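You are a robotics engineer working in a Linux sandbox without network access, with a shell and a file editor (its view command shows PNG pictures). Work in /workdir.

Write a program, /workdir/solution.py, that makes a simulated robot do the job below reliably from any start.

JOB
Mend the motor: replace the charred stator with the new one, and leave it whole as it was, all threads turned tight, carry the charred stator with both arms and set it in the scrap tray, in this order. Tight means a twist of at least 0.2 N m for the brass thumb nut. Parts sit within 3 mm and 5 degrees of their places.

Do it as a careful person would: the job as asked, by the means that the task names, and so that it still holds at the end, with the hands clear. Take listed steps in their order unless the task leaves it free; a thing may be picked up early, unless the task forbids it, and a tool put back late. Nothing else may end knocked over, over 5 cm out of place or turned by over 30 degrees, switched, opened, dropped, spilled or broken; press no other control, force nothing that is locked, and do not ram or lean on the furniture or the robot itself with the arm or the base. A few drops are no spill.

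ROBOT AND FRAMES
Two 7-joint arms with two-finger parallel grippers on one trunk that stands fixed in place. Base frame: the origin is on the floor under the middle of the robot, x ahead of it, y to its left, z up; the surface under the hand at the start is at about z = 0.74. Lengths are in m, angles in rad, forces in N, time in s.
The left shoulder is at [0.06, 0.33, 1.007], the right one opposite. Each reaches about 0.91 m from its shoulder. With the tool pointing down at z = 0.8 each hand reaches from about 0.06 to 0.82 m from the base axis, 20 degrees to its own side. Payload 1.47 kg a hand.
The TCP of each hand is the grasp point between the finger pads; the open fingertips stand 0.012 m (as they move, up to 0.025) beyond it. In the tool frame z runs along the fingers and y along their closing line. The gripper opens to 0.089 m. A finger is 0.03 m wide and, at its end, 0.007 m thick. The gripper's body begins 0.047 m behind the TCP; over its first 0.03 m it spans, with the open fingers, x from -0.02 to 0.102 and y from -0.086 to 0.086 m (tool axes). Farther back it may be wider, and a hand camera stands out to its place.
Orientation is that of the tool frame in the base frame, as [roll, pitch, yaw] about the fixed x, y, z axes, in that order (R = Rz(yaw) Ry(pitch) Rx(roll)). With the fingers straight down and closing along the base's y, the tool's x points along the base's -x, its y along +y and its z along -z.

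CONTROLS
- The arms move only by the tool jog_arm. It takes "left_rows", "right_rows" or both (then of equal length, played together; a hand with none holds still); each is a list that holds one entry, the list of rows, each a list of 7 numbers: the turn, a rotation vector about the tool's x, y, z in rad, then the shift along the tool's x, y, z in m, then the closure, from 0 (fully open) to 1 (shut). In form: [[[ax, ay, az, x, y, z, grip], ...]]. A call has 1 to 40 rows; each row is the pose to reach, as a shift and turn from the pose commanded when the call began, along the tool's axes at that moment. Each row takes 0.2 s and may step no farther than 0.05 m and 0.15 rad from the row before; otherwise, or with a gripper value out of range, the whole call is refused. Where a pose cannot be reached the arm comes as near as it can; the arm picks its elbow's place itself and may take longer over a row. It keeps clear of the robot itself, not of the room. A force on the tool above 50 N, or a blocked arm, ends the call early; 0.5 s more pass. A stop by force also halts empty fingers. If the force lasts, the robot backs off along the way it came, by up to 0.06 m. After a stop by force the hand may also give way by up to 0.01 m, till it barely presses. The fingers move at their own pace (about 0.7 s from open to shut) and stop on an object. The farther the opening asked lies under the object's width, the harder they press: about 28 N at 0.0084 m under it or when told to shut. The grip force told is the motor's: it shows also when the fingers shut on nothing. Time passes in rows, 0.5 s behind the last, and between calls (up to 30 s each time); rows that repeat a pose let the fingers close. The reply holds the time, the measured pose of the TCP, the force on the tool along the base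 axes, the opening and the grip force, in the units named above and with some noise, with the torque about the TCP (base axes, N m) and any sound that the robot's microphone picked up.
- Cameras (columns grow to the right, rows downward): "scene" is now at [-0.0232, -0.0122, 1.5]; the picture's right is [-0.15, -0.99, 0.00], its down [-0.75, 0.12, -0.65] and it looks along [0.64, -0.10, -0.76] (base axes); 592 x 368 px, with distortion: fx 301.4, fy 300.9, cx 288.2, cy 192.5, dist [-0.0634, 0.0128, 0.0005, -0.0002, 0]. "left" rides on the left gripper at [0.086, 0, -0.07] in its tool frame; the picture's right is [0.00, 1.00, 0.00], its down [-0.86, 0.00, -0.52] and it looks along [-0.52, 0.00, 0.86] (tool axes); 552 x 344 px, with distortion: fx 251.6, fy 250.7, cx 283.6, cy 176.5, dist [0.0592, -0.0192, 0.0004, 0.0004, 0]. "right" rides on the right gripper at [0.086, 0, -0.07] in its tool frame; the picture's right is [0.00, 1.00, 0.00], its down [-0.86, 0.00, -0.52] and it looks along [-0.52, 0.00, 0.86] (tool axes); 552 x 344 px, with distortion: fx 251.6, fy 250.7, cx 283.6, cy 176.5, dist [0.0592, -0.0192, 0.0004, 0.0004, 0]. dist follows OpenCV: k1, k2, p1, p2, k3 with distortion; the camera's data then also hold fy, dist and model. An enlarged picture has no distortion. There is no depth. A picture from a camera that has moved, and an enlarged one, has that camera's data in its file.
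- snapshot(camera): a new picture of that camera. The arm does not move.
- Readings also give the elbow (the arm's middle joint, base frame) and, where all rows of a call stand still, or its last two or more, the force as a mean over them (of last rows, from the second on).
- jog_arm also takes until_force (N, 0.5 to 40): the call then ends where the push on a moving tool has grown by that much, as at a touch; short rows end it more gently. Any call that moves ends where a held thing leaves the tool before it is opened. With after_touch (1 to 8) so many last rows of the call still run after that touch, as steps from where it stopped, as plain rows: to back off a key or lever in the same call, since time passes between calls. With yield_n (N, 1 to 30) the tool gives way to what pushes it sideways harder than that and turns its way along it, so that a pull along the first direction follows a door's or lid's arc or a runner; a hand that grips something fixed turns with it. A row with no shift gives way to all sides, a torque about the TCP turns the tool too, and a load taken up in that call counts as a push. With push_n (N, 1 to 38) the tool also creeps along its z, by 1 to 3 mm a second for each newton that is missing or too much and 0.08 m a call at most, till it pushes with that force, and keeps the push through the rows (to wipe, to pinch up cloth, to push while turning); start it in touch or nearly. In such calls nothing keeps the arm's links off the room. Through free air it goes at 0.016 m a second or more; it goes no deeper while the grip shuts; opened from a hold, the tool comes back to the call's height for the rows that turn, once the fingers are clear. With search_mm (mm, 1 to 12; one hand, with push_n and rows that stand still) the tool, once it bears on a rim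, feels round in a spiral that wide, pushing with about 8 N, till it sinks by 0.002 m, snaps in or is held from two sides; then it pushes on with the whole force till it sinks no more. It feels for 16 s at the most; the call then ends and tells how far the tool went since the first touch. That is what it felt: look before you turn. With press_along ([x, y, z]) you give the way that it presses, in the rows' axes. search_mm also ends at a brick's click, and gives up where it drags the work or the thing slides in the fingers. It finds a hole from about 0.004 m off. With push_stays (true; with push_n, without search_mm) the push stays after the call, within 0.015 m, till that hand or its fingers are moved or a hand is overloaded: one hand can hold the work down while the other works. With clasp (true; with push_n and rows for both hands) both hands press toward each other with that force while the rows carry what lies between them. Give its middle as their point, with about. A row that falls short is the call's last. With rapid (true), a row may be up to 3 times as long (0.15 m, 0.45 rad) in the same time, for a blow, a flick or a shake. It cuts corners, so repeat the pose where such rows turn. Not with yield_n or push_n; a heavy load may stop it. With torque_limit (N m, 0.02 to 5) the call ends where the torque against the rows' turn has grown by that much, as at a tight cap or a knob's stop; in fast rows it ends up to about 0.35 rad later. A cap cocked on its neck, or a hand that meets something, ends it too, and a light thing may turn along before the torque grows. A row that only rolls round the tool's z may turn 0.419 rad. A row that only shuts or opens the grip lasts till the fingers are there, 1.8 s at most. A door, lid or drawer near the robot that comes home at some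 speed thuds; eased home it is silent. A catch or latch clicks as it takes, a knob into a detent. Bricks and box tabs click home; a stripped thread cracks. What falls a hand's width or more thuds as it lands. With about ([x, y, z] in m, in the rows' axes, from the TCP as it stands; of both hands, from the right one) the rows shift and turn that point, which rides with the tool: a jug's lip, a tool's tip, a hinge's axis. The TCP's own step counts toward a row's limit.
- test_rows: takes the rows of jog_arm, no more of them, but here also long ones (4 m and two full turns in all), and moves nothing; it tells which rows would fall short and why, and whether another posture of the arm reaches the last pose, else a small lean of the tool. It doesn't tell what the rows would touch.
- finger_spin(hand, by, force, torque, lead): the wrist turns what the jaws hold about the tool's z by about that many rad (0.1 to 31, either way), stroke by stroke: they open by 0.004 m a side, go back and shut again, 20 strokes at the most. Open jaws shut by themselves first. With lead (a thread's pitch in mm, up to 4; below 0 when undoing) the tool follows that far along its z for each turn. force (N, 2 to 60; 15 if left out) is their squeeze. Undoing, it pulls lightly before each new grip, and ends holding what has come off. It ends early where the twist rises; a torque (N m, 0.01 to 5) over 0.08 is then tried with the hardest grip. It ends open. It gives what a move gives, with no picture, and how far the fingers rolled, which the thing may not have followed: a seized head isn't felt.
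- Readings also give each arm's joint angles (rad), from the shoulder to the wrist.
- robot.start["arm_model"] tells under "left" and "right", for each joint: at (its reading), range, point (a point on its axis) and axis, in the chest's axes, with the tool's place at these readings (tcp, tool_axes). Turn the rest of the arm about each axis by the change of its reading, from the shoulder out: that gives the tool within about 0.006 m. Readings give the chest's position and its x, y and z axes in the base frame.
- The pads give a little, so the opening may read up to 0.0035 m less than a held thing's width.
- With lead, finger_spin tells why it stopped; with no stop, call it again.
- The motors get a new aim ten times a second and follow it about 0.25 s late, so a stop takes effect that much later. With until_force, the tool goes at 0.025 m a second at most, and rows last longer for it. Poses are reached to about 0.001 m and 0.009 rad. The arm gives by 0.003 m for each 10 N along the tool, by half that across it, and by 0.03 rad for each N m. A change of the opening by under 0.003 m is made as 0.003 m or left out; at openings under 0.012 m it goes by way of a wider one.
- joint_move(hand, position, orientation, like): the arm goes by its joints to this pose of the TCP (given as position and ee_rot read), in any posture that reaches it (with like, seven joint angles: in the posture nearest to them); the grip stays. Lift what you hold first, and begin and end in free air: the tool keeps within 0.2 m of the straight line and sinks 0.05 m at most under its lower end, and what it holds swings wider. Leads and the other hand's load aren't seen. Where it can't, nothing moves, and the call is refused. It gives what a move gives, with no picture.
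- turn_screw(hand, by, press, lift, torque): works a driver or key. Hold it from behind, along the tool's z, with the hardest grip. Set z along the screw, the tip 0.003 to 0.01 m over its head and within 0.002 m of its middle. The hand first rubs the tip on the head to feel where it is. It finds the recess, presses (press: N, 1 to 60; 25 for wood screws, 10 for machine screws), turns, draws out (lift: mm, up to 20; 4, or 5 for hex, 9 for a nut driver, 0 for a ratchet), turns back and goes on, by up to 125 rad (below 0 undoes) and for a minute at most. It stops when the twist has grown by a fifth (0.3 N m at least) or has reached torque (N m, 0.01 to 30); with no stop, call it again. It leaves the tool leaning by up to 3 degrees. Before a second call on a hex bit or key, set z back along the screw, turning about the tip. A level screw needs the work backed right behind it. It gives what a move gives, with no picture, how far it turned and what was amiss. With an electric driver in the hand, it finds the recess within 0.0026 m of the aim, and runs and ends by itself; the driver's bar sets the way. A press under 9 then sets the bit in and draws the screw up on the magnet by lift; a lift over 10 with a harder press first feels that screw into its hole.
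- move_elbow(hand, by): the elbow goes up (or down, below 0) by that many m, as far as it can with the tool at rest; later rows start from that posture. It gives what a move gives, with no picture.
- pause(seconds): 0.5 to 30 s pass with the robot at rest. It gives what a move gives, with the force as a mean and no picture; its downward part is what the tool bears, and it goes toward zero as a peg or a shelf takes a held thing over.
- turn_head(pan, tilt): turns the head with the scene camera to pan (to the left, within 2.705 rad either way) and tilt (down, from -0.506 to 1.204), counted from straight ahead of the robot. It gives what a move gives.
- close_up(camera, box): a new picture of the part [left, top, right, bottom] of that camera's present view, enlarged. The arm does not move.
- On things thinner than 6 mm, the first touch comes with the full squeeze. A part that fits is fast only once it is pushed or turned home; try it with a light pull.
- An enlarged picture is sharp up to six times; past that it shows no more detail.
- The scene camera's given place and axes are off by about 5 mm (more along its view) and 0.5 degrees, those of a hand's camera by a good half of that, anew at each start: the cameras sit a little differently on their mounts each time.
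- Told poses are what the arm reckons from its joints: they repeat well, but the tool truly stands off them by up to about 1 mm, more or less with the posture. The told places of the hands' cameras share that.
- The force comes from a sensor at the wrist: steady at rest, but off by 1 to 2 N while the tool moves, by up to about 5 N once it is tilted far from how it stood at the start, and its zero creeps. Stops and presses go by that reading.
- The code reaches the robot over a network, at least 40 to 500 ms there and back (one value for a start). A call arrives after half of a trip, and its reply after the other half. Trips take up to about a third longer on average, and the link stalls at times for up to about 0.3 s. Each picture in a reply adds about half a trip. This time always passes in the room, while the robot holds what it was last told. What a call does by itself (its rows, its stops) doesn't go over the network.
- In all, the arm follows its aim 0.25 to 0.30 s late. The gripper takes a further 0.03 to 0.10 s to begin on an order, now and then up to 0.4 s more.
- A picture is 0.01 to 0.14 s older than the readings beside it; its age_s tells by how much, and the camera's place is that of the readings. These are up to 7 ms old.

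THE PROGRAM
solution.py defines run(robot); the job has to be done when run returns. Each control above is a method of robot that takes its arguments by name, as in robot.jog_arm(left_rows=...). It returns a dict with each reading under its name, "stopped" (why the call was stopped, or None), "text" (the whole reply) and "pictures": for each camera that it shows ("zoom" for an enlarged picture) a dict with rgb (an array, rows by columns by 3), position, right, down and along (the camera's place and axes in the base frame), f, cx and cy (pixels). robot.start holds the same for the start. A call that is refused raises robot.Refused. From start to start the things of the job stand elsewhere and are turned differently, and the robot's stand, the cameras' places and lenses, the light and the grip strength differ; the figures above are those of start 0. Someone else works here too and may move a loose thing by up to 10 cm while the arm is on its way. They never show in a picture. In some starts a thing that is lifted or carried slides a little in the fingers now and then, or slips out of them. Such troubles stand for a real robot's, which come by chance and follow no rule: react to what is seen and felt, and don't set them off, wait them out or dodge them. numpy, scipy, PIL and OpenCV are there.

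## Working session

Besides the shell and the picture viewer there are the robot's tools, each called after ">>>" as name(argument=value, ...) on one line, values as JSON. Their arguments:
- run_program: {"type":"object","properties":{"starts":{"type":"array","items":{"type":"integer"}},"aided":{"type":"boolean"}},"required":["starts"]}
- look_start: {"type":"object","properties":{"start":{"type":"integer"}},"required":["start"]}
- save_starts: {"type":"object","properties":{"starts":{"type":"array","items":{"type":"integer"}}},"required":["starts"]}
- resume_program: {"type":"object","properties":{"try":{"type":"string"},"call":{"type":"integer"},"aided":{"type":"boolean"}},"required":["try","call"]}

Start 0 reads:
t: 0.0
left_position: [0.452, 0.0974, 1.0359]
left_ee_rot: [-3.141, 0.0, 3.142]
left_force: [0.0, 0.0, 0.0]
left_moment: [0.0, 0.0, 0.0]
left_gripper_width: 0.0887
left_grip_force: 0.1
left_joint angles: [0.482, -0.079, 0.051, 1.93, 0.003, 1.29, -2.609]
left_elbow: [0.085, 0.3141, 1.303]
right_position: [0.3996, -0.2337, 1.0622]
right_ee_rot: [3.142, 0.0, 3.142]
right_force: [0.0, 0.0, 0.0]
right_moment: [0.0, 0.0, 0.0]
right_gripper_width: 0.0887
right_grip_force: 0.0
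right_joint angles: [1.33, -0.668, -0.763, 2.159, -0.443, 1.508, -2.426]
right_elbow: [0.0587, -0.4859, 1.261]
chest position: [-0.0001, 0.0, 1.0069]
chest axes: [[1.0, 0.0004, 0.0], [-0.0004, 1.0, 0.0], [0.0, 0.0, 1.0]]
head pan, tilt: [-0.152, 0.864]
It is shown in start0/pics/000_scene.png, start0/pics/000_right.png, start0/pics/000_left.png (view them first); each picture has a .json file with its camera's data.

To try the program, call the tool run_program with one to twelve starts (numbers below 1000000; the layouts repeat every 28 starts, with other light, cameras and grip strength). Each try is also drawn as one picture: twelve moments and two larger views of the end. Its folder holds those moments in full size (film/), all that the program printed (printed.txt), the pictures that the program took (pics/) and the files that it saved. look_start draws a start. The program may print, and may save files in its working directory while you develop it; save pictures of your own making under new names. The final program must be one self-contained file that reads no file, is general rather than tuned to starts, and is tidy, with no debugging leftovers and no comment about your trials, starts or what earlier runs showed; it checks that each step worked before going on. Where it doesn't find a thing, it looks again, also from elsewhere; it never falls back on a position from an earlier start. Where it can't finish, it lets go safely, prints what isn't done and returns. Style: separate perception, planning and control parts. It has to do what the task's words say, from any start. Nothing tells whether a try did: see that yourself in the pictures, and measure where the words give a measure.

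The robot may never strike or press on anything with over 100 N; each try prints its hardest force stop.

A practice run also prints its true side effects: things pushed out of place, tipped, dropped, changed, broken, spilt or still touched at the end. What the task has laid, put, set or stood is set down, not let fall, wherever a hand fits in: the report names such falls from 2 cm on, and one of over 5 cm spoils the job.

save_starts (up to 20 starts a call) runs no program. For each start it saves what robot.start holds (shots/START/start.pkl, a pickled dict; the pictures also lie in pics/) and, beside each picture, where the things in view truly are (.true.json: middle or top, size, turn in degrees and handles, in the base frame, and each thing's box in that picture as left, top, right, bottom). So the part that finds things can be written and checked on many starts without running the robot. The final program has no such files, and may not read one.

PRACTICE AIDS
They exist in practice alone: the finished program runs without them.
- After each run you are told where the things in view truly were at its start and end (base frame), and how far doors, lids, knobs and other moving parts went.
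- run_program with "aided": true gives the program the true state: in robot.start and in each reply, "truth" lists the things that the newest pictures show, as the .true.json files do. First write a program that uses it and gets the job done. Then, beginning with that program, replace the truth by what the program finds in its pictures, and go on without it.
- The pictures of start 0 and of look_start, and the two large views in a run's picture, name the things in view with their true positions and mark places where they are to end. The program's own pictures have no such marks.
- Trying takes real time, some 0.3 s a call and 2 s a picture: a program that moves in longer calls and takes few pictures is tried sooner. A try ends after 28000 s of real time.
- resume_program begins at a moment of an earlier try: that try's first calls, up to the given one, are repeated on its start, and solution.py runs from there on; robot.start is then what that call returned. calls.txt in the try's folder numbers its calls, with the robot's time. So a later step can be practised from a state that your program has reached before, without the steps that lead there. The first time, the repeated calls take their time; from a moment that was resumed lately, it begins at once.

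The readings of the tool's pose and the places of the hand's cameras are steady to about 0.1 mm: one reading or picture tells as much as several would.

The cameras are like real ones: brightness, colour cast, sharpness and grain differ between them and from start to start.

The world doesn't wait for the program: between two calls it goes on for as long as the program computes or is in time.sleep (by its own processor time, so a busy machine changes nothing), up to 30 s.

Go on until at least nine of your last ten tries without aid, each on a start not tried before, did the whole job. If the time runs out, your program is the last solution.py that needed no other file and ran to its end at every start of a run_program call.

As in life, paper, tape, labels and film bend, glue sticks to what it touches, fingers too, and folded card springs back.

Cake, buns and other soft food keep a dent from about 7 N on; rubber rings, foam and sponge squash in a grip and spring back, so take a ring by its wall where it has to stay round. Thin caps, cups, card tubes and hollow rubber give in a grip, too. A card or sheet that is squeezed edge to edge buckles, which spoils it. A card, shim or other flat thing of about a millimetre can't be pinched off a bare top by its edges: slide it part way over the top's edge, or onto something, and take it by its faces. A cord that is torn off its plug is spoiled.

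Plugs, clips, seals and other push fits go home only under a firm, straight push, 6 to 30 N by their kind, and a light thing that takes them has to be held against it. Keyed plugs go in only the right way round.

```bash
cd /workdir; ls -laR . | head -50; cat start0/pics/*.json; nproc; free -g; python3 -c "import cv2, scipy, numpy, sys; print(cv2.__version__, scipy.__version__, numpy.__version__, sys.version)"
```

```text
.:
total 16
drwxr-xr-x  4 agent agent 4096 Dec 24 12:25 .
drwxr-xr-x 22 root  root  4096 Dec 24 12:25 ..
drwxr-xr-x  2 agent agent 4096 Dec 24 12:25 pics
drwxr-xr-x  3 agent agent 4096 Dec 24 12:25 start0

./pics:
total 8
drwxr-xr-x 2 agent agent 4096 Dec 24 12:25 .
drwxr-xr-x 4 agent agent 4096 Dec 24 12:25 ..

./start0:
total 12
drwxr-xr-x 3 agent agent 4096 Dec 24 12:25 .
drwxr-xr-x 4 agent agent 4096 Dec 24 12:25 ..
drwxr-xr-x 2 agent agent 4096 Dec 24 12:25 pics

./start0/pics:
total 768
drwxr-xr-x 2 agent agent   4096 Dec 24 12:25 .
drwxr-xr-x 3 agent agent   4096 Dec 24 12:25 ..
-rw-r--r-- 1 agent agent    273 Jan  1  1970 000_left.json
-rw-r--r-- 1 agent agent 231533 Jan  1  1970 000_left.png
-rw-r--r-- 1 agent agent    272 Jan  1  1970 000_right.json
-rw-r--r-- 1 agent agent 229022 Jan  1  1970 000_right.png
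-rw-r--r-- 1 agent agent    277 Jan  1  1970 000_scene.json
-rw-r--r-- 1 agent agent 299583 Jan  1  1970 000_scene.png
{"position": [0.366, 0.0967, 1.1053], "right": [-0.0001, 1.0, -0.002], "down": [0.8565, 0.0011, 0.5162], "along": [0.5162, -0.0016, -0.8565], "f": 251.6, "cx": 283.6, "cy": 176.5, "fy": 250.7, "dist": [0.0592, -0.0192, 0.0004, 0.0004, 0], "model": "radial", "age_s": 0.092}{"position": [0.3135, -0.234, 1.1322], "right": [-0.0, 1.0, -0.0015], "down": [0.8561, 0.0008, 0.5167], "along": [0.5168, -0.0013, -0.8561], "f": 251.6, "cx": 283.6, "cy": 176.5, "fy": 250.7, "dist": [0.0592, -0.0192, 0.0004, 0.0004, 0], "model": "radial", "age_s": 0.093}{"position": [-0.0232, -0.0122, 1.5], "right": [-0.1515, -0.9885, 0.0], "down": [-0.7518, 0.1152, -0.6492], "along": [0.6418, -0.0984, -0.7606], "f": 301.4, "cx": 288.2, "cy": 192.5, "fy": 300.9, "dist": [-0.0634, 0.0128, 0.0005, -0.0002, 0], "model": "radial", "age_s": 0.084}2
               total        used        free      shared  buff/cache   available
Mem:               3           0           3           0           0           3
Swap:              0           0           0
4.12.0 1.16.1 2.3.5 3.13.15 (main, Aug  5 2026, 12:25:43) [GCC 15.3.0]
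```

View /workdir/start0/pics/000_scene.png

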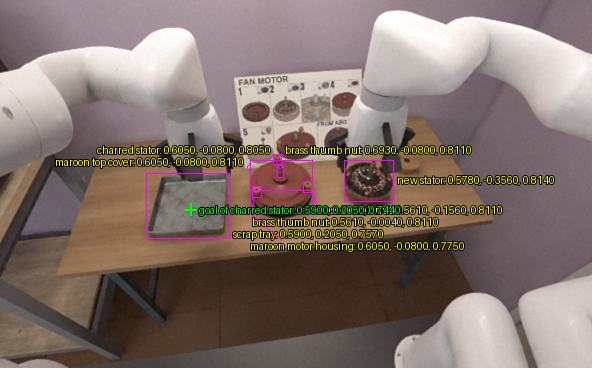

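View /workdir/start0/pics/000_right.png

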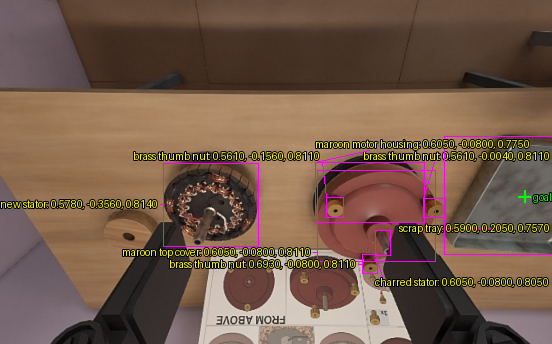

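View /workdir/start0/pics/000_left.png

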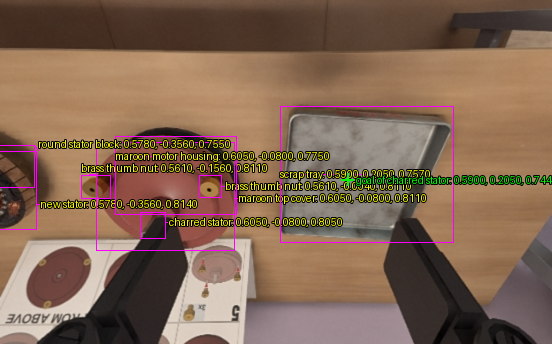

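>>> save_starts(starts=[0,1,2,3,4,5,6,7,8,9,10,11,12,13,14,15,16,17,18,19])

```text
shots/0: start.pkl, pics/000_scene.true.json, pics/000_right.true.json, pics/000_left.true.json
shots/1: start.pkl, pics/000_scene.true.json, pics/000_right.true.json, pics/000_left.true.json
shots/2: start.pkl, pics/000_scene.true.json, pics/000_right.true.json, pics/000_left.true.json
shots/3: start.pkl, pics/000_scene.true.json, pics/000_right.true.json, pics/000_left.true.json
shots/4: start.pkl, pics/000_scene.true.json, pics/000_right.true.json, pics/000_left.true.json
shots/5: start.pkl, pics/000_scene.true.json, pics/000_right.true.json, pics/000_left.true.json
shots/6: start.pkl, pics/000_scene.true.json, pics/000_right.true.json, pics/000_left.true.json
shots/7: start.pkl, pics/000_scene.true.json, pics/000_right.true.json, pics/000_left.true.json
shots/8: start.pkl, pics/000_scene.true.json, pics/000_right.true.json, pics/000_left.true.json
shots/9: start.pkl, pics/000_scene.true.json, pics/000_right.true.json, pics/000_left.true.json
shots/10: start.pkl, pics/000_scene.true.json, pics/000_right.true.json, pics/000_left.true.json
shots/11: start.pkl, pics/000_scene.true.json, pics/000_right.true.json, pics/000_left.true.json
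shots/12: start.pkl, pics/000_scene.true.json, pics/000_right.true.json, pics/000_left.true.json
shots/13: start.pkl, pics/000_scene.true.json, pics/000_right.true.json, pics/000_left.true.json
shots/14: start.pkl, pics/000_scene.true.json, pics/000_right.true.json, pics/000_left.true.json
shots/15: start.pkl, pics/000_scene.true.json, pics/000_right.true.json, pics/000_left.true.json
shots/16: start.pkl, pics/000_scene.true.json, pics/000_right.true.json, pics/000_left.true.json
shots/17: start.pkl, pics/000_scene.true.json, pics/000_right.true.json, pics/000_left.true.json
shots/18: start.pkl, pics/000_scene.true.json, pics/000_right.true.json, pics/000_left.true.json
shots/19: start.pkl, pics/000_scene.true.json, pics/000_right.true.json, pics/000_left.true.json
```

>>> save_starts(starts=[20,21,22,23,24,25,26,27])

```text
shots/20: start.pkl, pics/000_scene.true.json, pics/000_right.true.json, pics/000_left.true.json
shots/21: start.pkl, pics/000_scene.true.json, pics/000_right.true.json, pics/000_left.true.json
shots/22: start.pkl, pics/000_scene.true.json, pics/000_right.true.json, pics/000_left.true.json
shots/23: start.pkl, pics/000_scene.true.json, pics/000_right.true.json, pics/000_left.true.json
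shots/24: start.pkl, pics/000_scene.true.json, pics/000_right.true.json, pics/000_left.true.json
shots/25: start.pkl, pics/000_scene.true.json, pics/000_right.true.json, pics/000_left.true.json
shots/26: start.pkl, pics/000_scene.true.json, pics/000_right.true.json, pics/000_left.true.json
shots/27: start.pkl, pics/000_scene.true.json, pics/000_right.true.json, pics/000_left.true.json
```

```bash
cd /workdir; cat shots/0/pics/000_scene.true.json; echo; python3 -c "
import pickle
d=pickle.load(open('shots/0/start.pkl','rb'))
for k,v in d.items():
    if k=='pictures':
        for c,p in v.items(): print(c,{a:(b if a!='rgb' else b.shape) for a,b in p.items()})
    else: print(k,':',v)
"
```

```text
{"time_s": 0.0, "things": [{"name": "new stator", "centre": [0.578, -0.356, 0.814], "size": [0.152, 0.152, 0.12], "yaw": -82.0, "tilt": 0, "foot_top_z": [0.754, 0.874], "handles": [[0.578, -0.356, 0.849]], "box": [344, 160, 393, 201]}, {"name": "maroon top cover", "centre": [0.605, -0.08, 0.811], "size": [0.196, 0.196, 0.036], "yaw": -90.0, "tilt": 0, "foot_top_z": [0.793, 0.829], "handles": [[0.605, -0.08, 0.819]], "box": [250, 160, 312, 208]}, {"name": "brass thumb nut", "centre": [0.693, -0.08, 0.811], "size": [0.025, 0.024, 0.028], "yaw": -90.0, "tilt": 0, "foot_top_z": [0.797, 0.825], "box": [273, 154, 281, 164]}, {"name": "brass thumb nut", "centre": [0.561, -0.004, 0.811], "size": [0.025, 0.024, 0.028], "yaw": -90.0, "tilt": 0, "foot_top_z": [0.797, 0.825], "box": [252, 186, 261, 197]}, {"name": "brass thumb nut", "centre": [0.561, -0.156, 0.811], "size": [0.025, 0.024, 0.028], "yaw": -90.0, "tilt": 0, "foot_top_z": [0.797, 0.825], "box": [303, 181, 312, 192]}, {"name": "charred stator", "centre": [0.605, -0.08, 0.805], "size": [0.152, 0.152, 0.12], "yaw": -90.0, "tilt":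 0, "foot_top_z": [0.745, 0.865], "handles": [[0.605, -0.08, 0.84]], "box": [277, 165, 283, 177]}, {"name": "scrap", "top": [0.59, 0.205, 0.744], "size": [0.214, 0.214], "yaw": -94.0}, {"name": "scrap tray", "centre": [0.59, 0.205, 0.757], "size": [0.22, 0.22, 0.035], "yaw": -94.0, "tilt": 0, "foot_top_z": [0.74, 0.775], "box": [146, 173, 229, 238]}, {"name": "maroon motor housing", "centre": [0.605, -0.08, 0.775], "size": [0.196, 0.196, 0.071], "yaw": -90.0, "tilt": 0, "foot_top_z": [0.74, 0.811], "box": [250, 190, 312, 213]}, {"name": "round stator block", "centre": [0.578, -0.356, 0.755], "size": [0.09, 0.086, 0.03], "yaw": -82.0, "tilt": 0, "foot_top_z": [0.74, 0.77]}]}
stopped : None
text : t: 0.0
left_position: [0.452, 0.0974, 1.0359]
left_ee_rot: [-3.141, 0.0, 3.142]
left_force: [0.0, 0.0, 0.0]
left_moment: [0.0, 0.0, 0.0]
left_gripper_width: 0.0887
left_grip_force: 0.1
left_joint angles: [0.482, -0.079, 0.051, 1.93, 0.003, 1.29, -2.609]
left_elbow: [0.085, 0.3141, 1.303]
right_position: [0.3996, -0.2337, 1.0622]
right_ee_rot: [3.142, 0.0, 3.142]
right_force: [0.0, 0.0, 0.0]
right_moment: [0.0, 0.0, 0.0]
right_gripper_width: 0.0887
right_grip_force: 0.0
right_joint angles: [1.33, -0.668, -0.763, 2.159, -0.443, 1.508, -2.426]
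right_elbow: [0.0587, -0.4859, 1.261]
chest position: [-0.0001, 0.0, 1.0069]
chest axes: [[1.0, 0.0004, 0.0], [-0.0004, 1.0, 0.0], [0.0, 0.0, 1.0]]
head pan, tilt: [-0.152, 0.864]
t : 0.0
left_position : [0.452, 0.0974, 1.0359]
left_ee_rot : [-3.141, 0.0, 3.142]
left_force : [0.0, 0.0, 0.0]
left_moment : [0.0, 0.0, 0.0]
left_gripper_width : 0.0887
left_grip_force : 0.1
left_joint angles : [0.482, -0.079, 0.051, 1.93, 0.003, 1.29, -2.609]
left_elbow : [0.085, 0.3141, 1.303]
right_position : [0.3996, -0.2337, 1.0622]
right_ee_rot : [3.142, 0.0, 3.142]
right_force : [0.0, 0.0, 0.0]
right_moment : [0.0, 0.0, 0.0]
right_gripper_width : 0.0887
right_grip_force : 0.0
right_joint angles : [1.33, -0.668, -0.763, 2.159, -0.443, 1.508, -2.426]
right_elbow : [0.0587, -0.4859, 1.261]
chest position : [-0.0001, 0.0, 1.0069]
chest axes : [[1.0, 0.0004, 0.0], [-0.0004, 1.0, 0.0], [0.0, 0.0, 1.0]]
head pan, tilt : [-0.152, 0.864]
scene {'position': array([-0.0232, -0.0122,  1.5   ]), 'right': array([-0.1515, -0.9885,  0.    ]), 'down': array([-0.7518,  0.1152, -0.6492]), 'along': array([ 0.6418, -0.0984, -0.7606]), 'f': 301.4, 'cx': 288.2, 'cy': 192.5, 'fy': 300.9, 'dist': array([-0.0634,  0.0128,  0.0005, -0.0002,  0.    ]), 'model': 'radial', 'age_s': 0.084, 'rgb': (368, 592, 3)}
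right {'position': array([ 0.3135, -0.234 ,  1.1322]), 'right': array([-0.    ,  1.    , -0.0015]), 'down': array([8.561e-01, 8.000e-04, 5.167e-01]), 'along': array([ 0.5168, -0.0013, -0.8561]), 'f': 251.6, 'cx': 283.6, 'cy': 176.5, 'fy': 250.7, 'dist': array([ 0.0592, -0.0192,  0.0004,  0.0004,  0.    ]), 'model': 'radial', 'age_s': 0.093, 'rgb': (344, 552, 3)}
left {'position': array([0.366 , 0.0967, 1.1053]), 'right': array([-1.e-04,  1.e+00, -2.e-03]), 'down': array([0.8565, 0.0011, 0.5162]), 'along': array([ 0.5162, -0.0016, -0.8565]), 'f': 251.6, 'cx': 283.6, 'cy': 176.5, 'fy': 250.7, 'dist': array([ 0.0592, -0.0192,  0.0004,  0.0004,  0.    ]), 'model': 'radial', 'age_s': 0.092, 'rgb': (344, 552, 3)}
arm_model : {'left': {'at': [0.48241, -0.07784, 0.05096, 1.92981, 0.00436, 1.28962, -2.60979], 'range': [[-3.05433, 3.05433], [-2.02458, 2.05949], [-3.05433, 3.05433], [-0.05236, 3.15905], [-3.05433, 3.05433], [-1.65806, 3.10669], [-3.05433, 3.05433]], 'point': [[0.06, 0.33, 0.0], [0.06, 0.33, 0.0], [0.0398, 0.3406, 0.2921], [0.0849, 0.3139, 0.2962], [0.3868, 0.1358, 0.2756], [0.3868, 0.1358, 0.2756], [0.4523, 0.0973, 0.1786]], 'axis': [[0.0, 0.0, -1.0], [0.4639, 0.8859, 0.0], [0.0689, -0.0361, -0.997], [0.5083, 0.8612, 0.004], [-0.8279, 0.4874, 0.2776], [0.5073, 0.8618, -0.0002], [0.0002, 0.0002, 1.0]], 'slides': [False, False, False, False, False, False, False], 'tcp': [0.4523, 0.0972, 0.0288], 'tool_axes': [[-1.0, 0.0002, 0.0002], [0.0002, 1.0, -0.0002], [-0.0002, -0.0002, -1.0]]}, 'right': {'at': [1.32942, -0.66811, -0.76219, 2.15897, -0.44331, 1.50744, -2.42531], 'range': [[-3.05433, 3.05433], [-2.02458, 2.05949], [-3.05433, 3.05433], [-0.05236, 3.15905], [-3.05433, 3.05433], [-1.65806, 3.10669], [-3.05433, 3.05433]], 'point': [[0.06, -0.33, 0.0], [0.06, -0.33, 0.0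], [0.0166, -0.5062, 0.23], [0.0589, -0.486, 0.2535], [0.3419, -0.2837, 0.3019], [0.3419, -0.2837, 0.3019], [0.3993, -0.2339, 0.2049]], 'axis': [[0.0, 0.0, 1.0], [-0.971, 0.239, 0.0], [-0.1481, -0.6015, 0.785], [-0.5728, 0.6992, 0.4278], [0.7529, 0.6552, -0.0629], [-0.6565, 0.7543, -0.0004], [0.0006, 0.0, -1.0]], 'slides': [False, False, False, False, False, False, False], 'tcp': [0.3994, -0.2339, 0.0551], 'tool_axes': [[-1.0, 0.0002, -0.0006], [0.0002, 1.0, 0.0], [0.0006, 0.0, -1.0]]}}
```

```bash
cd /workdir; cat > summ.py <<'E'
import json,pickle,glob
for s in range(28):
    T={}
    for c in ['scene','left','right']:
        d=json.load(open(f'shots/{s}/pics/000_{c}.true.json'))
        for t in d['things']:
            T[(t['name'],tuple(t.get('centre',t.get('top'))))]=t
    d=pickle.load(open(f'shots/{s}/start.pkl','rb'))
    print('==',s,d['left_position'],d['right_position'],d['head pan, tilt'],d['chest position'])
    for k,t in sorted(T.items()):
        if k[0] in('scrap',):continue
        print('   ',k[0],k[1],t['size'],t['yaw'],t.get('foot_top_z'))
E
python3 summ.py | head -130
```

```text
== 0 [0.452, 0.0974, 1.0359] [0.3996, -0.2337, 1.0622] [-0.152, 0.864] [-0.0001, 0.0, 1.0069]
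    brass thumb nut (0.561, -0.156, 0.811) [0.025, 0.024, 0.028] -90.0 [0.797, 0.825]
    brass thumb nut (0.561, -0.004, 0.811) [0.025, 0.024, 0.028] -90.0 [0.797, 0.825]
    brass thumb nut (0.693, -0.08, 0.811) [0.025, 0.024, 0.028] -90.0 [0.797, 0.825]
    charred stator (0.605, -0.08, 0.805) [0.152, 0.152, 0.12] -90.0 [0.745, 0.865]
    maroon motor housing (0.605, -0.08, 0.775) [0.196, 0.196, 0.071] -90.0 [0.74, 0.811]
    maroon top cover (0.605, -0.08, 0.811) [0.196, 0.196, 0.036] -90.0 [0.793, 0.829]
    new stator (0.578, -0.356, 0.814) [0.152, 0.152, 0.12] -82.0 [0.754, 0.874]
    round stator block (0.578, -0.356, 0.755) [0.09, 0.086, 0.03] -82.0 [0.74, 0.77]
    scrap tray (0.59, 0.205, 0.757) [0.22, 0.22, 0.035] -94.0 [0.74, 0.775]
== 1 [0.3647, 0.1429, 1.1078] [0.4139, -0.2076, 1.0439] [-0.044, 0.843] [0.0002, 0.0, 1.007]
    brass thumb nut (0.611, -0.106, 0.811) [0.025, 0.024, 0.028] -90.0 [0.797, 0.825]
    brass thumb nut (0.611, 0.046, 0.811) [0.025, 0.024, 0.028] -90.0 [0.797, 0.825]
    brass thumb nut (0.743, -0.03, 0.811) [0.025, 0.024, 0.028] -90.0 [0.797, 0.825]
    charred stator (0.655, -0.03, 0.805) [0.152, 0.152, 0.12] -90.0 [0.745, 0.865]
    maroon motor housing (0.655, -0.03, 0.775) [0.196, 0.196, 0.071] -90.0 [0.74, 0.811]
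    maroon top cover (0.655, -0.03, 0.811) [0.196, 0.196, 0.036] -90.0 [0.793, 0.829]
    new stator (0.542, -0.268, 0.814) [0.152, 0.152, 0.12] -114.0 [0.754, 0.874]
    round stator block (0.542, -0.268, 0.755) [0.09, 0.086, 0.03] -114.0 [0.74, 0.77]
== 2 [0.383, 0.08, 1.0779] [0.4015, -0.23, 1.0691] [-0.161, 0.834] [-0.0, -0.0001, 1.0071]
    brass thumb nut (0.611, -0.206, 0.811) [0.025, 0.024, 0.028] -90.0 [0.797, 0.825]
    brass thumb nut (0.611, -0.054, 0.811) [0.025, 0.024, 0.028] -90.0 [0.797, 0.825]
    brass thumb nut (0.743, -0.13, 0.811) [0.025, 0.024, 0.028] -90.0 [0.797, 0.825]
    charred stator (0.655, -0.13, 0.805) [0.152, 0.152, 0.12] -90.0 [0.745, 0.865]
    maroon motor housing (0.655, -0.13, 0.775) [0.196, 0.196, 0.071] -90.0 [0.74, 0.811]
    maroon top cover (0.655, -0.13, 0.811) [0.196, 0.196, 0.036] -90.0 [0.793, 0.829]
    new stator (0.577, -0.348, 0.814) [0.152, 0.152, 0.12] -60.0 [0.754, 0.874]
    round stator block (0.577, -0.348, 0.755) [0.09, 0.086, 0.03] -60.0 [0.74, 0.77]
== 3 [0.4538, 0.0906, 1.0456] [0.3789, -0.2655, 1.1068] [-0.147, 0.822] [0.0001, -0.0001, 1.007]
    brass thumb nut (0.661, -0.206, 0.811) [0.025, 0.024, 0.028] -90.0 [0.797, 0.825]
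    brass thumb nut (0.661, -0.054, 0.811) [0.025, 0.024, 0.028] -90.0 [0.797, 0.825]
    brass thumb nut (0.793, -0.13, 0.811) [0.025, 0.024, 0.028] -90.0 [0.797, 0.825]
    charred stator (0.705, -0.13, 0.805) [0.152, 0.152, 0.12] -90.0 [0.745, 0.865]
    maroon motor housing (0.705, -0.13, 0.775) [0.196, 0.196, 0.071] -90.0 [0.74, 0.811]
    maroon top cover (0.705, -0.13, 0.811) [0.196, 0.196, 0.036] -90.0 [0.793, 0.829]
    new stator (0.718, -0.428, 0.814) [0.152, 0.152, 0.12] -92.0 [0.754, 0.874]
    scrap tray (0.769, 0.155, 0.757) [0.22, 0.22, 0.035] -105.0 [0.74, 0.775]
== 4 [0.4312, 0.168, 1.0607] [0.4056, -0.2221, 1.0682] [-0.007, 0.834] [0.0001, 0.0001, 1.0071]
    brass thumb nut (0.611, -0.156, 0.811) [0.025, 0.024, 0.028] -90.0 [0.797, 0.825]
    brass thumb nut (0.611, -0.004, 0.811) [0.025, 0.024, 0.028] -90.0 [0.797, 0.825]
    brass thumb nut (0.743, -0.08, 0.811) [0.025, 0.024, 0.028] -90.0 [0.797, 0.825]
    charred stator (0.655, -0.08, 0.805) [0.152, 0.152, 0.12] -90.0 [0.745, 0.865]
    maroon motor housing (0.655, -0.08, 0.775) [0.196, 0.196, 0.071] -90.0 [0.74, 0.811]
    maroon top cover (0.655, -0.08, 0.811) [0.196, 0.196, 0.036] -90.0 [0.793, 0.829]
    new stator (0.643, -0.343, 0.814) [0.152, 0.152, 0.12] -117.0 [0.754, 0.874]
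    round stator block (0.643, -0.343, 0.755) [0.09, 0.086, 0.03] -117.0 [0.74, 0.77]
    scrap tray (0.706, 0.334, 0.757) [0.22, 0.22, 0.035] -80.0 [0.74, 0.775]
== 5 [0.463, 0.1728, 1.072] [0.3497, -0.1757, 1.0964] [0.007, 0.871] [-0.0001, -0.0001, 1.0069]
    brass thumb nut (0.611, -0.156, 0.811) [0.025, 0.024, 0.028] -90.0 [0.797, 0.825]
    brass thumb nut (0.611, -0.004, 0.811) [0.025, 0.024, 0.028] -90.0 [0.797, 0.825]
    brass thumb nut (0.742, -0.08, 0.811) [0.025, 0.024, 0.028] -90.0 [0.797, 0.825]
    charred stator (0.655, -0.08, 0.805) [0.152, 0.152, 0.12] -90.0 [0.745, 0.865]
    maroon motor housing (0.655, -0.08, 0.775) [0.196, 0.196, 0.071] -90.0 [0.74, 0.811]
    maroon top cover (0.655, -0.08, 0.811) [0.196, 0.196, 0.036] -90.0 [0.793, 0.829]
    new stator (0.556, -0.326, 0.814) [0.152, 0.152, 0.12] -100.0 [0.754, 0.874]
    round stator block (0.556, -0.326, 0.755) [0.09, 0.086, 0.03] -100.0 [0.74, 0.77]
    scrap tray (0.739, 0.292, 0.757) [0.22, 0.22, 0.035] -104.0 [0.74, 0.775]
== 6 [0.5082, 0.0904, 1.0246] [0.3951, -0.2396, 1.0469] [-0.147, 0.871] [-0.0, -0.0, 1.007]
    brass thumb nut (0.561, -0.206, 0.811) [0.025, 0.024, 0.028] -90.0 [0.797, 0.825]
    brass thumb nut (0.561, -0.054, 0.811) [0.025, 0.024, 0.028] -90.0 [0.797, 0.825]
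    brass thumb nut (0.693, -0.13, 0.811) [0.025, 0.024, 0.028] -90.0 [0.797, 0.825]
    charred stator (0.605, -0.13, 0.805) [0.152, 0.152, 0.12] -90.0 [0.745, 0.865]
    maroon motor housing (0.605, -0.13, 0.775) [0.196, 0.196, 0.071] -90.0 [0.74, 0.811]
    maroon top cover (0.605, -0.13, 0.811) [0.196, 0.196, 0.036] -90.0 [0.793, 0.829]
    new stator (0.514, -0.34, 0.814) [0.152, 0.152, 0.12] -72.0 [0.754, 0.874]
    scrap tray (0.64, 0.237, 0.757) [0.22, 0.22, 0.035] -71.0 [0.74, 0.775]
== 7 [0.3569, 0.1604, 1.1058] [0.4283, -0.176, 1.021] [-0.023, 0.794] [0.0, 0.0001, 1.0069]
    brass thumb nut (0.661, -0.106, 0.811) [0.025, 0.024, 0.028] -90.0 [0.797, 0.825]
    brass thumb nut (0.661, 0.046, 0.811) [0.025, 0.024, 0.028] -90.0 [0.797, 0.825]
    brass thumb nut (0.793, -0.03, 0.811) [0.025, 0.024, 0.028] -90.0 [0.797, 0.825]
    charred stator (0.705, -0.03, 0.805) [0.152, 0.152, 0.12] -90.0 [0.745, 0.865]
    maroon motor housing (0.705, -0.03, 0.775) [0.196, 0.196, 0.071] -90.0 [0.74, 0.811]
    maroon top cover (0.705, -0.03, 0.811) [0.196, 0.196, 0.036] -90.0 [0.793, 0.829]
    new stator (0.648, -0.247, 0.814) [0.152, 0.152, 0.12] -73.0 [0.754, 0.874]
    round stator block (0.648, -0.247, 0.755) [0.09, 0.086, 0.03] -73.0 [0.74, 0.77]
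== 8 [0.4273, 0.1781, 1.0065] [0.4269, -0.1777, 1.0816] [0.143, 0.867] [-0.0001, -0.0001, 1.0071]
    brass thumb nut (0.611, -0.106, 0.811) [0.025, 0.024, 0.028] -90.0 [0.797, 0.825]
    brass thumb nut (0.611, 0.046, 0.811) [0.025, 0.024, 0.028] -90.0 [0.797, 0.825]
    brass thumb nut (0.743, -0.03, 0.811) [0.025, 0.024, 0.028] -90.0 [0.797, 0.825]
    charred stator (0.655, -0.03, 0.805) [0.152, 0.152, 0.12] -90.0 [0.745, 0.865]
    maroon motor housing (0.655, -0.03, 0.775) [0.196, 0.196, 0.071] -90.0 [0.74, 0.811]
    maroon top cover (0.655, -0.03, 0.811) [0.196, 0.196, 0.036] -90.0 [0.793, 0.829]
    new stator (0.604, -0.247, 0.814) [0.152, 0.152, 0.12] -104.0 [0.754, 0.874]
    round stator block (0.604, -0.247, 0.755) [0.09, 0.086, 0.03] -104.0 [0.74, 0.77]
    scrap tray (0.68, 0.403, 0.757) [0.22, 0.22, 0.035] -91.0 [0.74, 0.775]
== 9 [0.3736, 0.1156, 1.0805] [0.3897, -0.2493, 1.0825] [-0.108, 0.819] [0.0, -0.0001, 1.007]
    brass thumb nut (0.661, -0.206, 0.811) [0.025, 0.024, 0.028] -90.0 [0.797, 0.825]
    brass thumb nut (0.661, -0.054, 0.811) [0.025, 0.024, 0.028] -90.0 [0.797, 0.825]
    brass thumb nut (0.793, -0.13, 0.811) [0.025, 0.024, 0.028] -90.0 [0.797, 0.825]
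    charred stator (0.705, -0.13, 0.805) [0.152, 0.152, 0.12] -90.0 [0.745, 0.865]
    maroon top cover (0.705, -0.13, 0.811) [0.196, 0.196, 0.036] -90.0 [0.793, 0.829]
    new stator (0.68, -0.38, 0.814) [0.152, 0.152, 0.12] -75.0 [0.754, 0.874]
== 10 [0.4414, 0.1398, 1.0445] [0.4057, -0.222, 1.0768] [-0.061, 0.572] [0.0001, -0.0, 1.0068]
    brass thumb nut (0.661, -0.256, 0.811) [0.025, 0.024, 0.028] -90.0 [0.797, 0.825]
    brass thumb nut (0.661, -0.104, 0.811) [0.025, 0.024, 0.028] -90.0 [0.797, 0.825]
    brass thumb nut (0.793, -0.18, 0.811) [0.025, 0.024, 0.028] -90.0 [0.797, 0.825]
    charred stator (0.705, -0.18, 0.805) [0.152, 0.152, 0.12] -90.0 [0.745, 0.865]
    maroon motor housing (0.705, -0.18, 0.775) [0.196, 0.196, 0.071] -90.0 [0.74, 0.811]
    maroon top cover (0.705, -0.18, 0.811) [0.196, 0.196, 0.036] -90.0 [0.793, 0.829]
    new stator (0.707, -0.435, 0.814) [0.152, 0.152, 0.12] -106.0 [0.754, 0.874]
== 11 [0.456, 0.0792, 1.0007] [0.4305, -0.2716, 1.1085] [-0.098, 0.841] [-0.0001, 0.0001, 1.007]
    brass thumb nut (0.611, -0.206, 0.811) [0.025, 0.024, 0.028] -90.0 [0.797, 0.825]
    brass thumb nut (0.611, -0.054, 0.811) [0.025, 0.024, 0.028] -90.0 [0.797, 0.825]
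    brass thumb nut (0.743, -0.13, 0.811) [0.025, 0.024, 0.028] -90.0 [0.797, 0.825]
    charred stator (0.655, -0.13, 0.805) [0.152, 0.152, 0.12] -90.0 [0.745, 0.865]
    maroon motor housing (0.655, -0.13, 0.775) [0.196, 0.196, 0.071] -90.0 [0.74, 0.811]
    maroon top cover (0.655, -0.13, 0.811) [0.196, 0.196, 0.036] -90.0 [0.793, 0.829]
    new stator (0.61, -0.411, 0.814) [0.152, 0.152, 0.12] -61.0 [0.754, 0.874]
    round stator block (0.61, -0.411, 0.755) [0.09, 0.086, 0.03] -61.0 [0.74, 0.77]
    scrap tray (0.628, 0.22, 0.757) [0.22, 0.22, 0.035] -101.0 [0.74, 0.775]
== 12 [0.4231, 0.1884, 1.0514] [0.4389, -0.146, 1.068] [0.148, 0.89] [-0.0001, 0.0, 1.0071]
    brass thumb nut (0.561, -0.056, 0.811) [0.025, 0.024, 0.028] -90.0 [0.797, 0.825]
    brass thumb nut (0.561, 0.096, 0.811) [0.025, 0.024, 0.028] -90.0 [0.797, 0.825]
    brass thumb nut (0.692, 0.02, 0.811) [0.025, 0.024, 0.028] -90.0 [0.797, 0.825]
    charred stator (0.605, 0.02, 0.805) [0.152, 0.152, 0.12] -90.0 [0.745, 0.865]
    maroon motor housing (0.605, 0.02, 0.775) [0.196, 0.196, 0.071] -90.0 [0.74, 0.811]
    maroon top cover (0.605, 0.02, 0.811) [0.196, 0.196, 0.036] -90.0 [0.793, 0.829]
    new stator (0.548, -0.226, 0.814) [0.152, 0.152, 0.12] -65.0 [0.754, 0.874]
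    round stator block (0.548, -0.226, 0.755) [0.09, 0.086, 0.03] -65.0 [0.74, 0.77]
    scrap tray (0.611, 0.408, 0.757) [0.22, 0.22, 0.035] -117.0 [0.74, 0.775]
== 13 [0.3735, 0.1163, 1.0724] [0.458, -0.3088, 1.0266] [-0.096, 0.82] [0.0001, 0.0002, 1.0071]
    brass thumb nut (0.611, -0.206, 0.811) [0.025, 0.024, 0.028] -90.0 [0.797, 0.825]
    brass thumb nut (0.611, -0.054, 0.811) [0.025, 0.024, 0.028] -90.0 [0.797, 0.825]
    brass thumb nut (0.743, -0.13, 0.811) [0.025, 0.024, 0.028] -90.0 [0.797, 0.825]
    charred stator (0.655, -0.13, 0.805) [0.152, 0.152, 0.12] -90.0 [0.745, 0.865]
    maroon motor housing (0.655, -0.13, 0.775) [0.196, 0.196, 0.071] -90.0 [0.74, 0.811]
    maroon top cover (0.655, -0.13, 0.811) [0.196, 0.196, 0.036] -90.0 [0.793, 0.829]
    new stator (0.618, -0.384, 0.814) [0.152, 0.152, 0.12] -85.0 [0.754, 0.874]
    round stator block (0.615, -0.56, 0.755) [0.09, 0.086, 0.03] -76.0 [0.74, 0.77]
    round stator block (0.618, -0.384, 0.755) [0.09, 0.086, 0.03] -85.0 [0.74, 0.77]
```

```bash
cd /workdir; python3 -c "
import cv2,numpy as np,pickle
ims=[pickle.load(open(f'shots/{s}/start.pkl','rb'))['pictures']['scene']['rgb'] for s in range(28)]
print(set(i.shape for i in ims))
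for k in range(3):
    sub=[cv2.resize(i,(592,368)) for i in ims[k*9:k*9+9]]
    cv2.imwrite(f'pics/m{k}.png',np.vstack([np.hstack(sub[r*3:r*3+3]) for r in range(3)])[:,:,::-1])
"
```

```text
{(368, 592, 3)}
```

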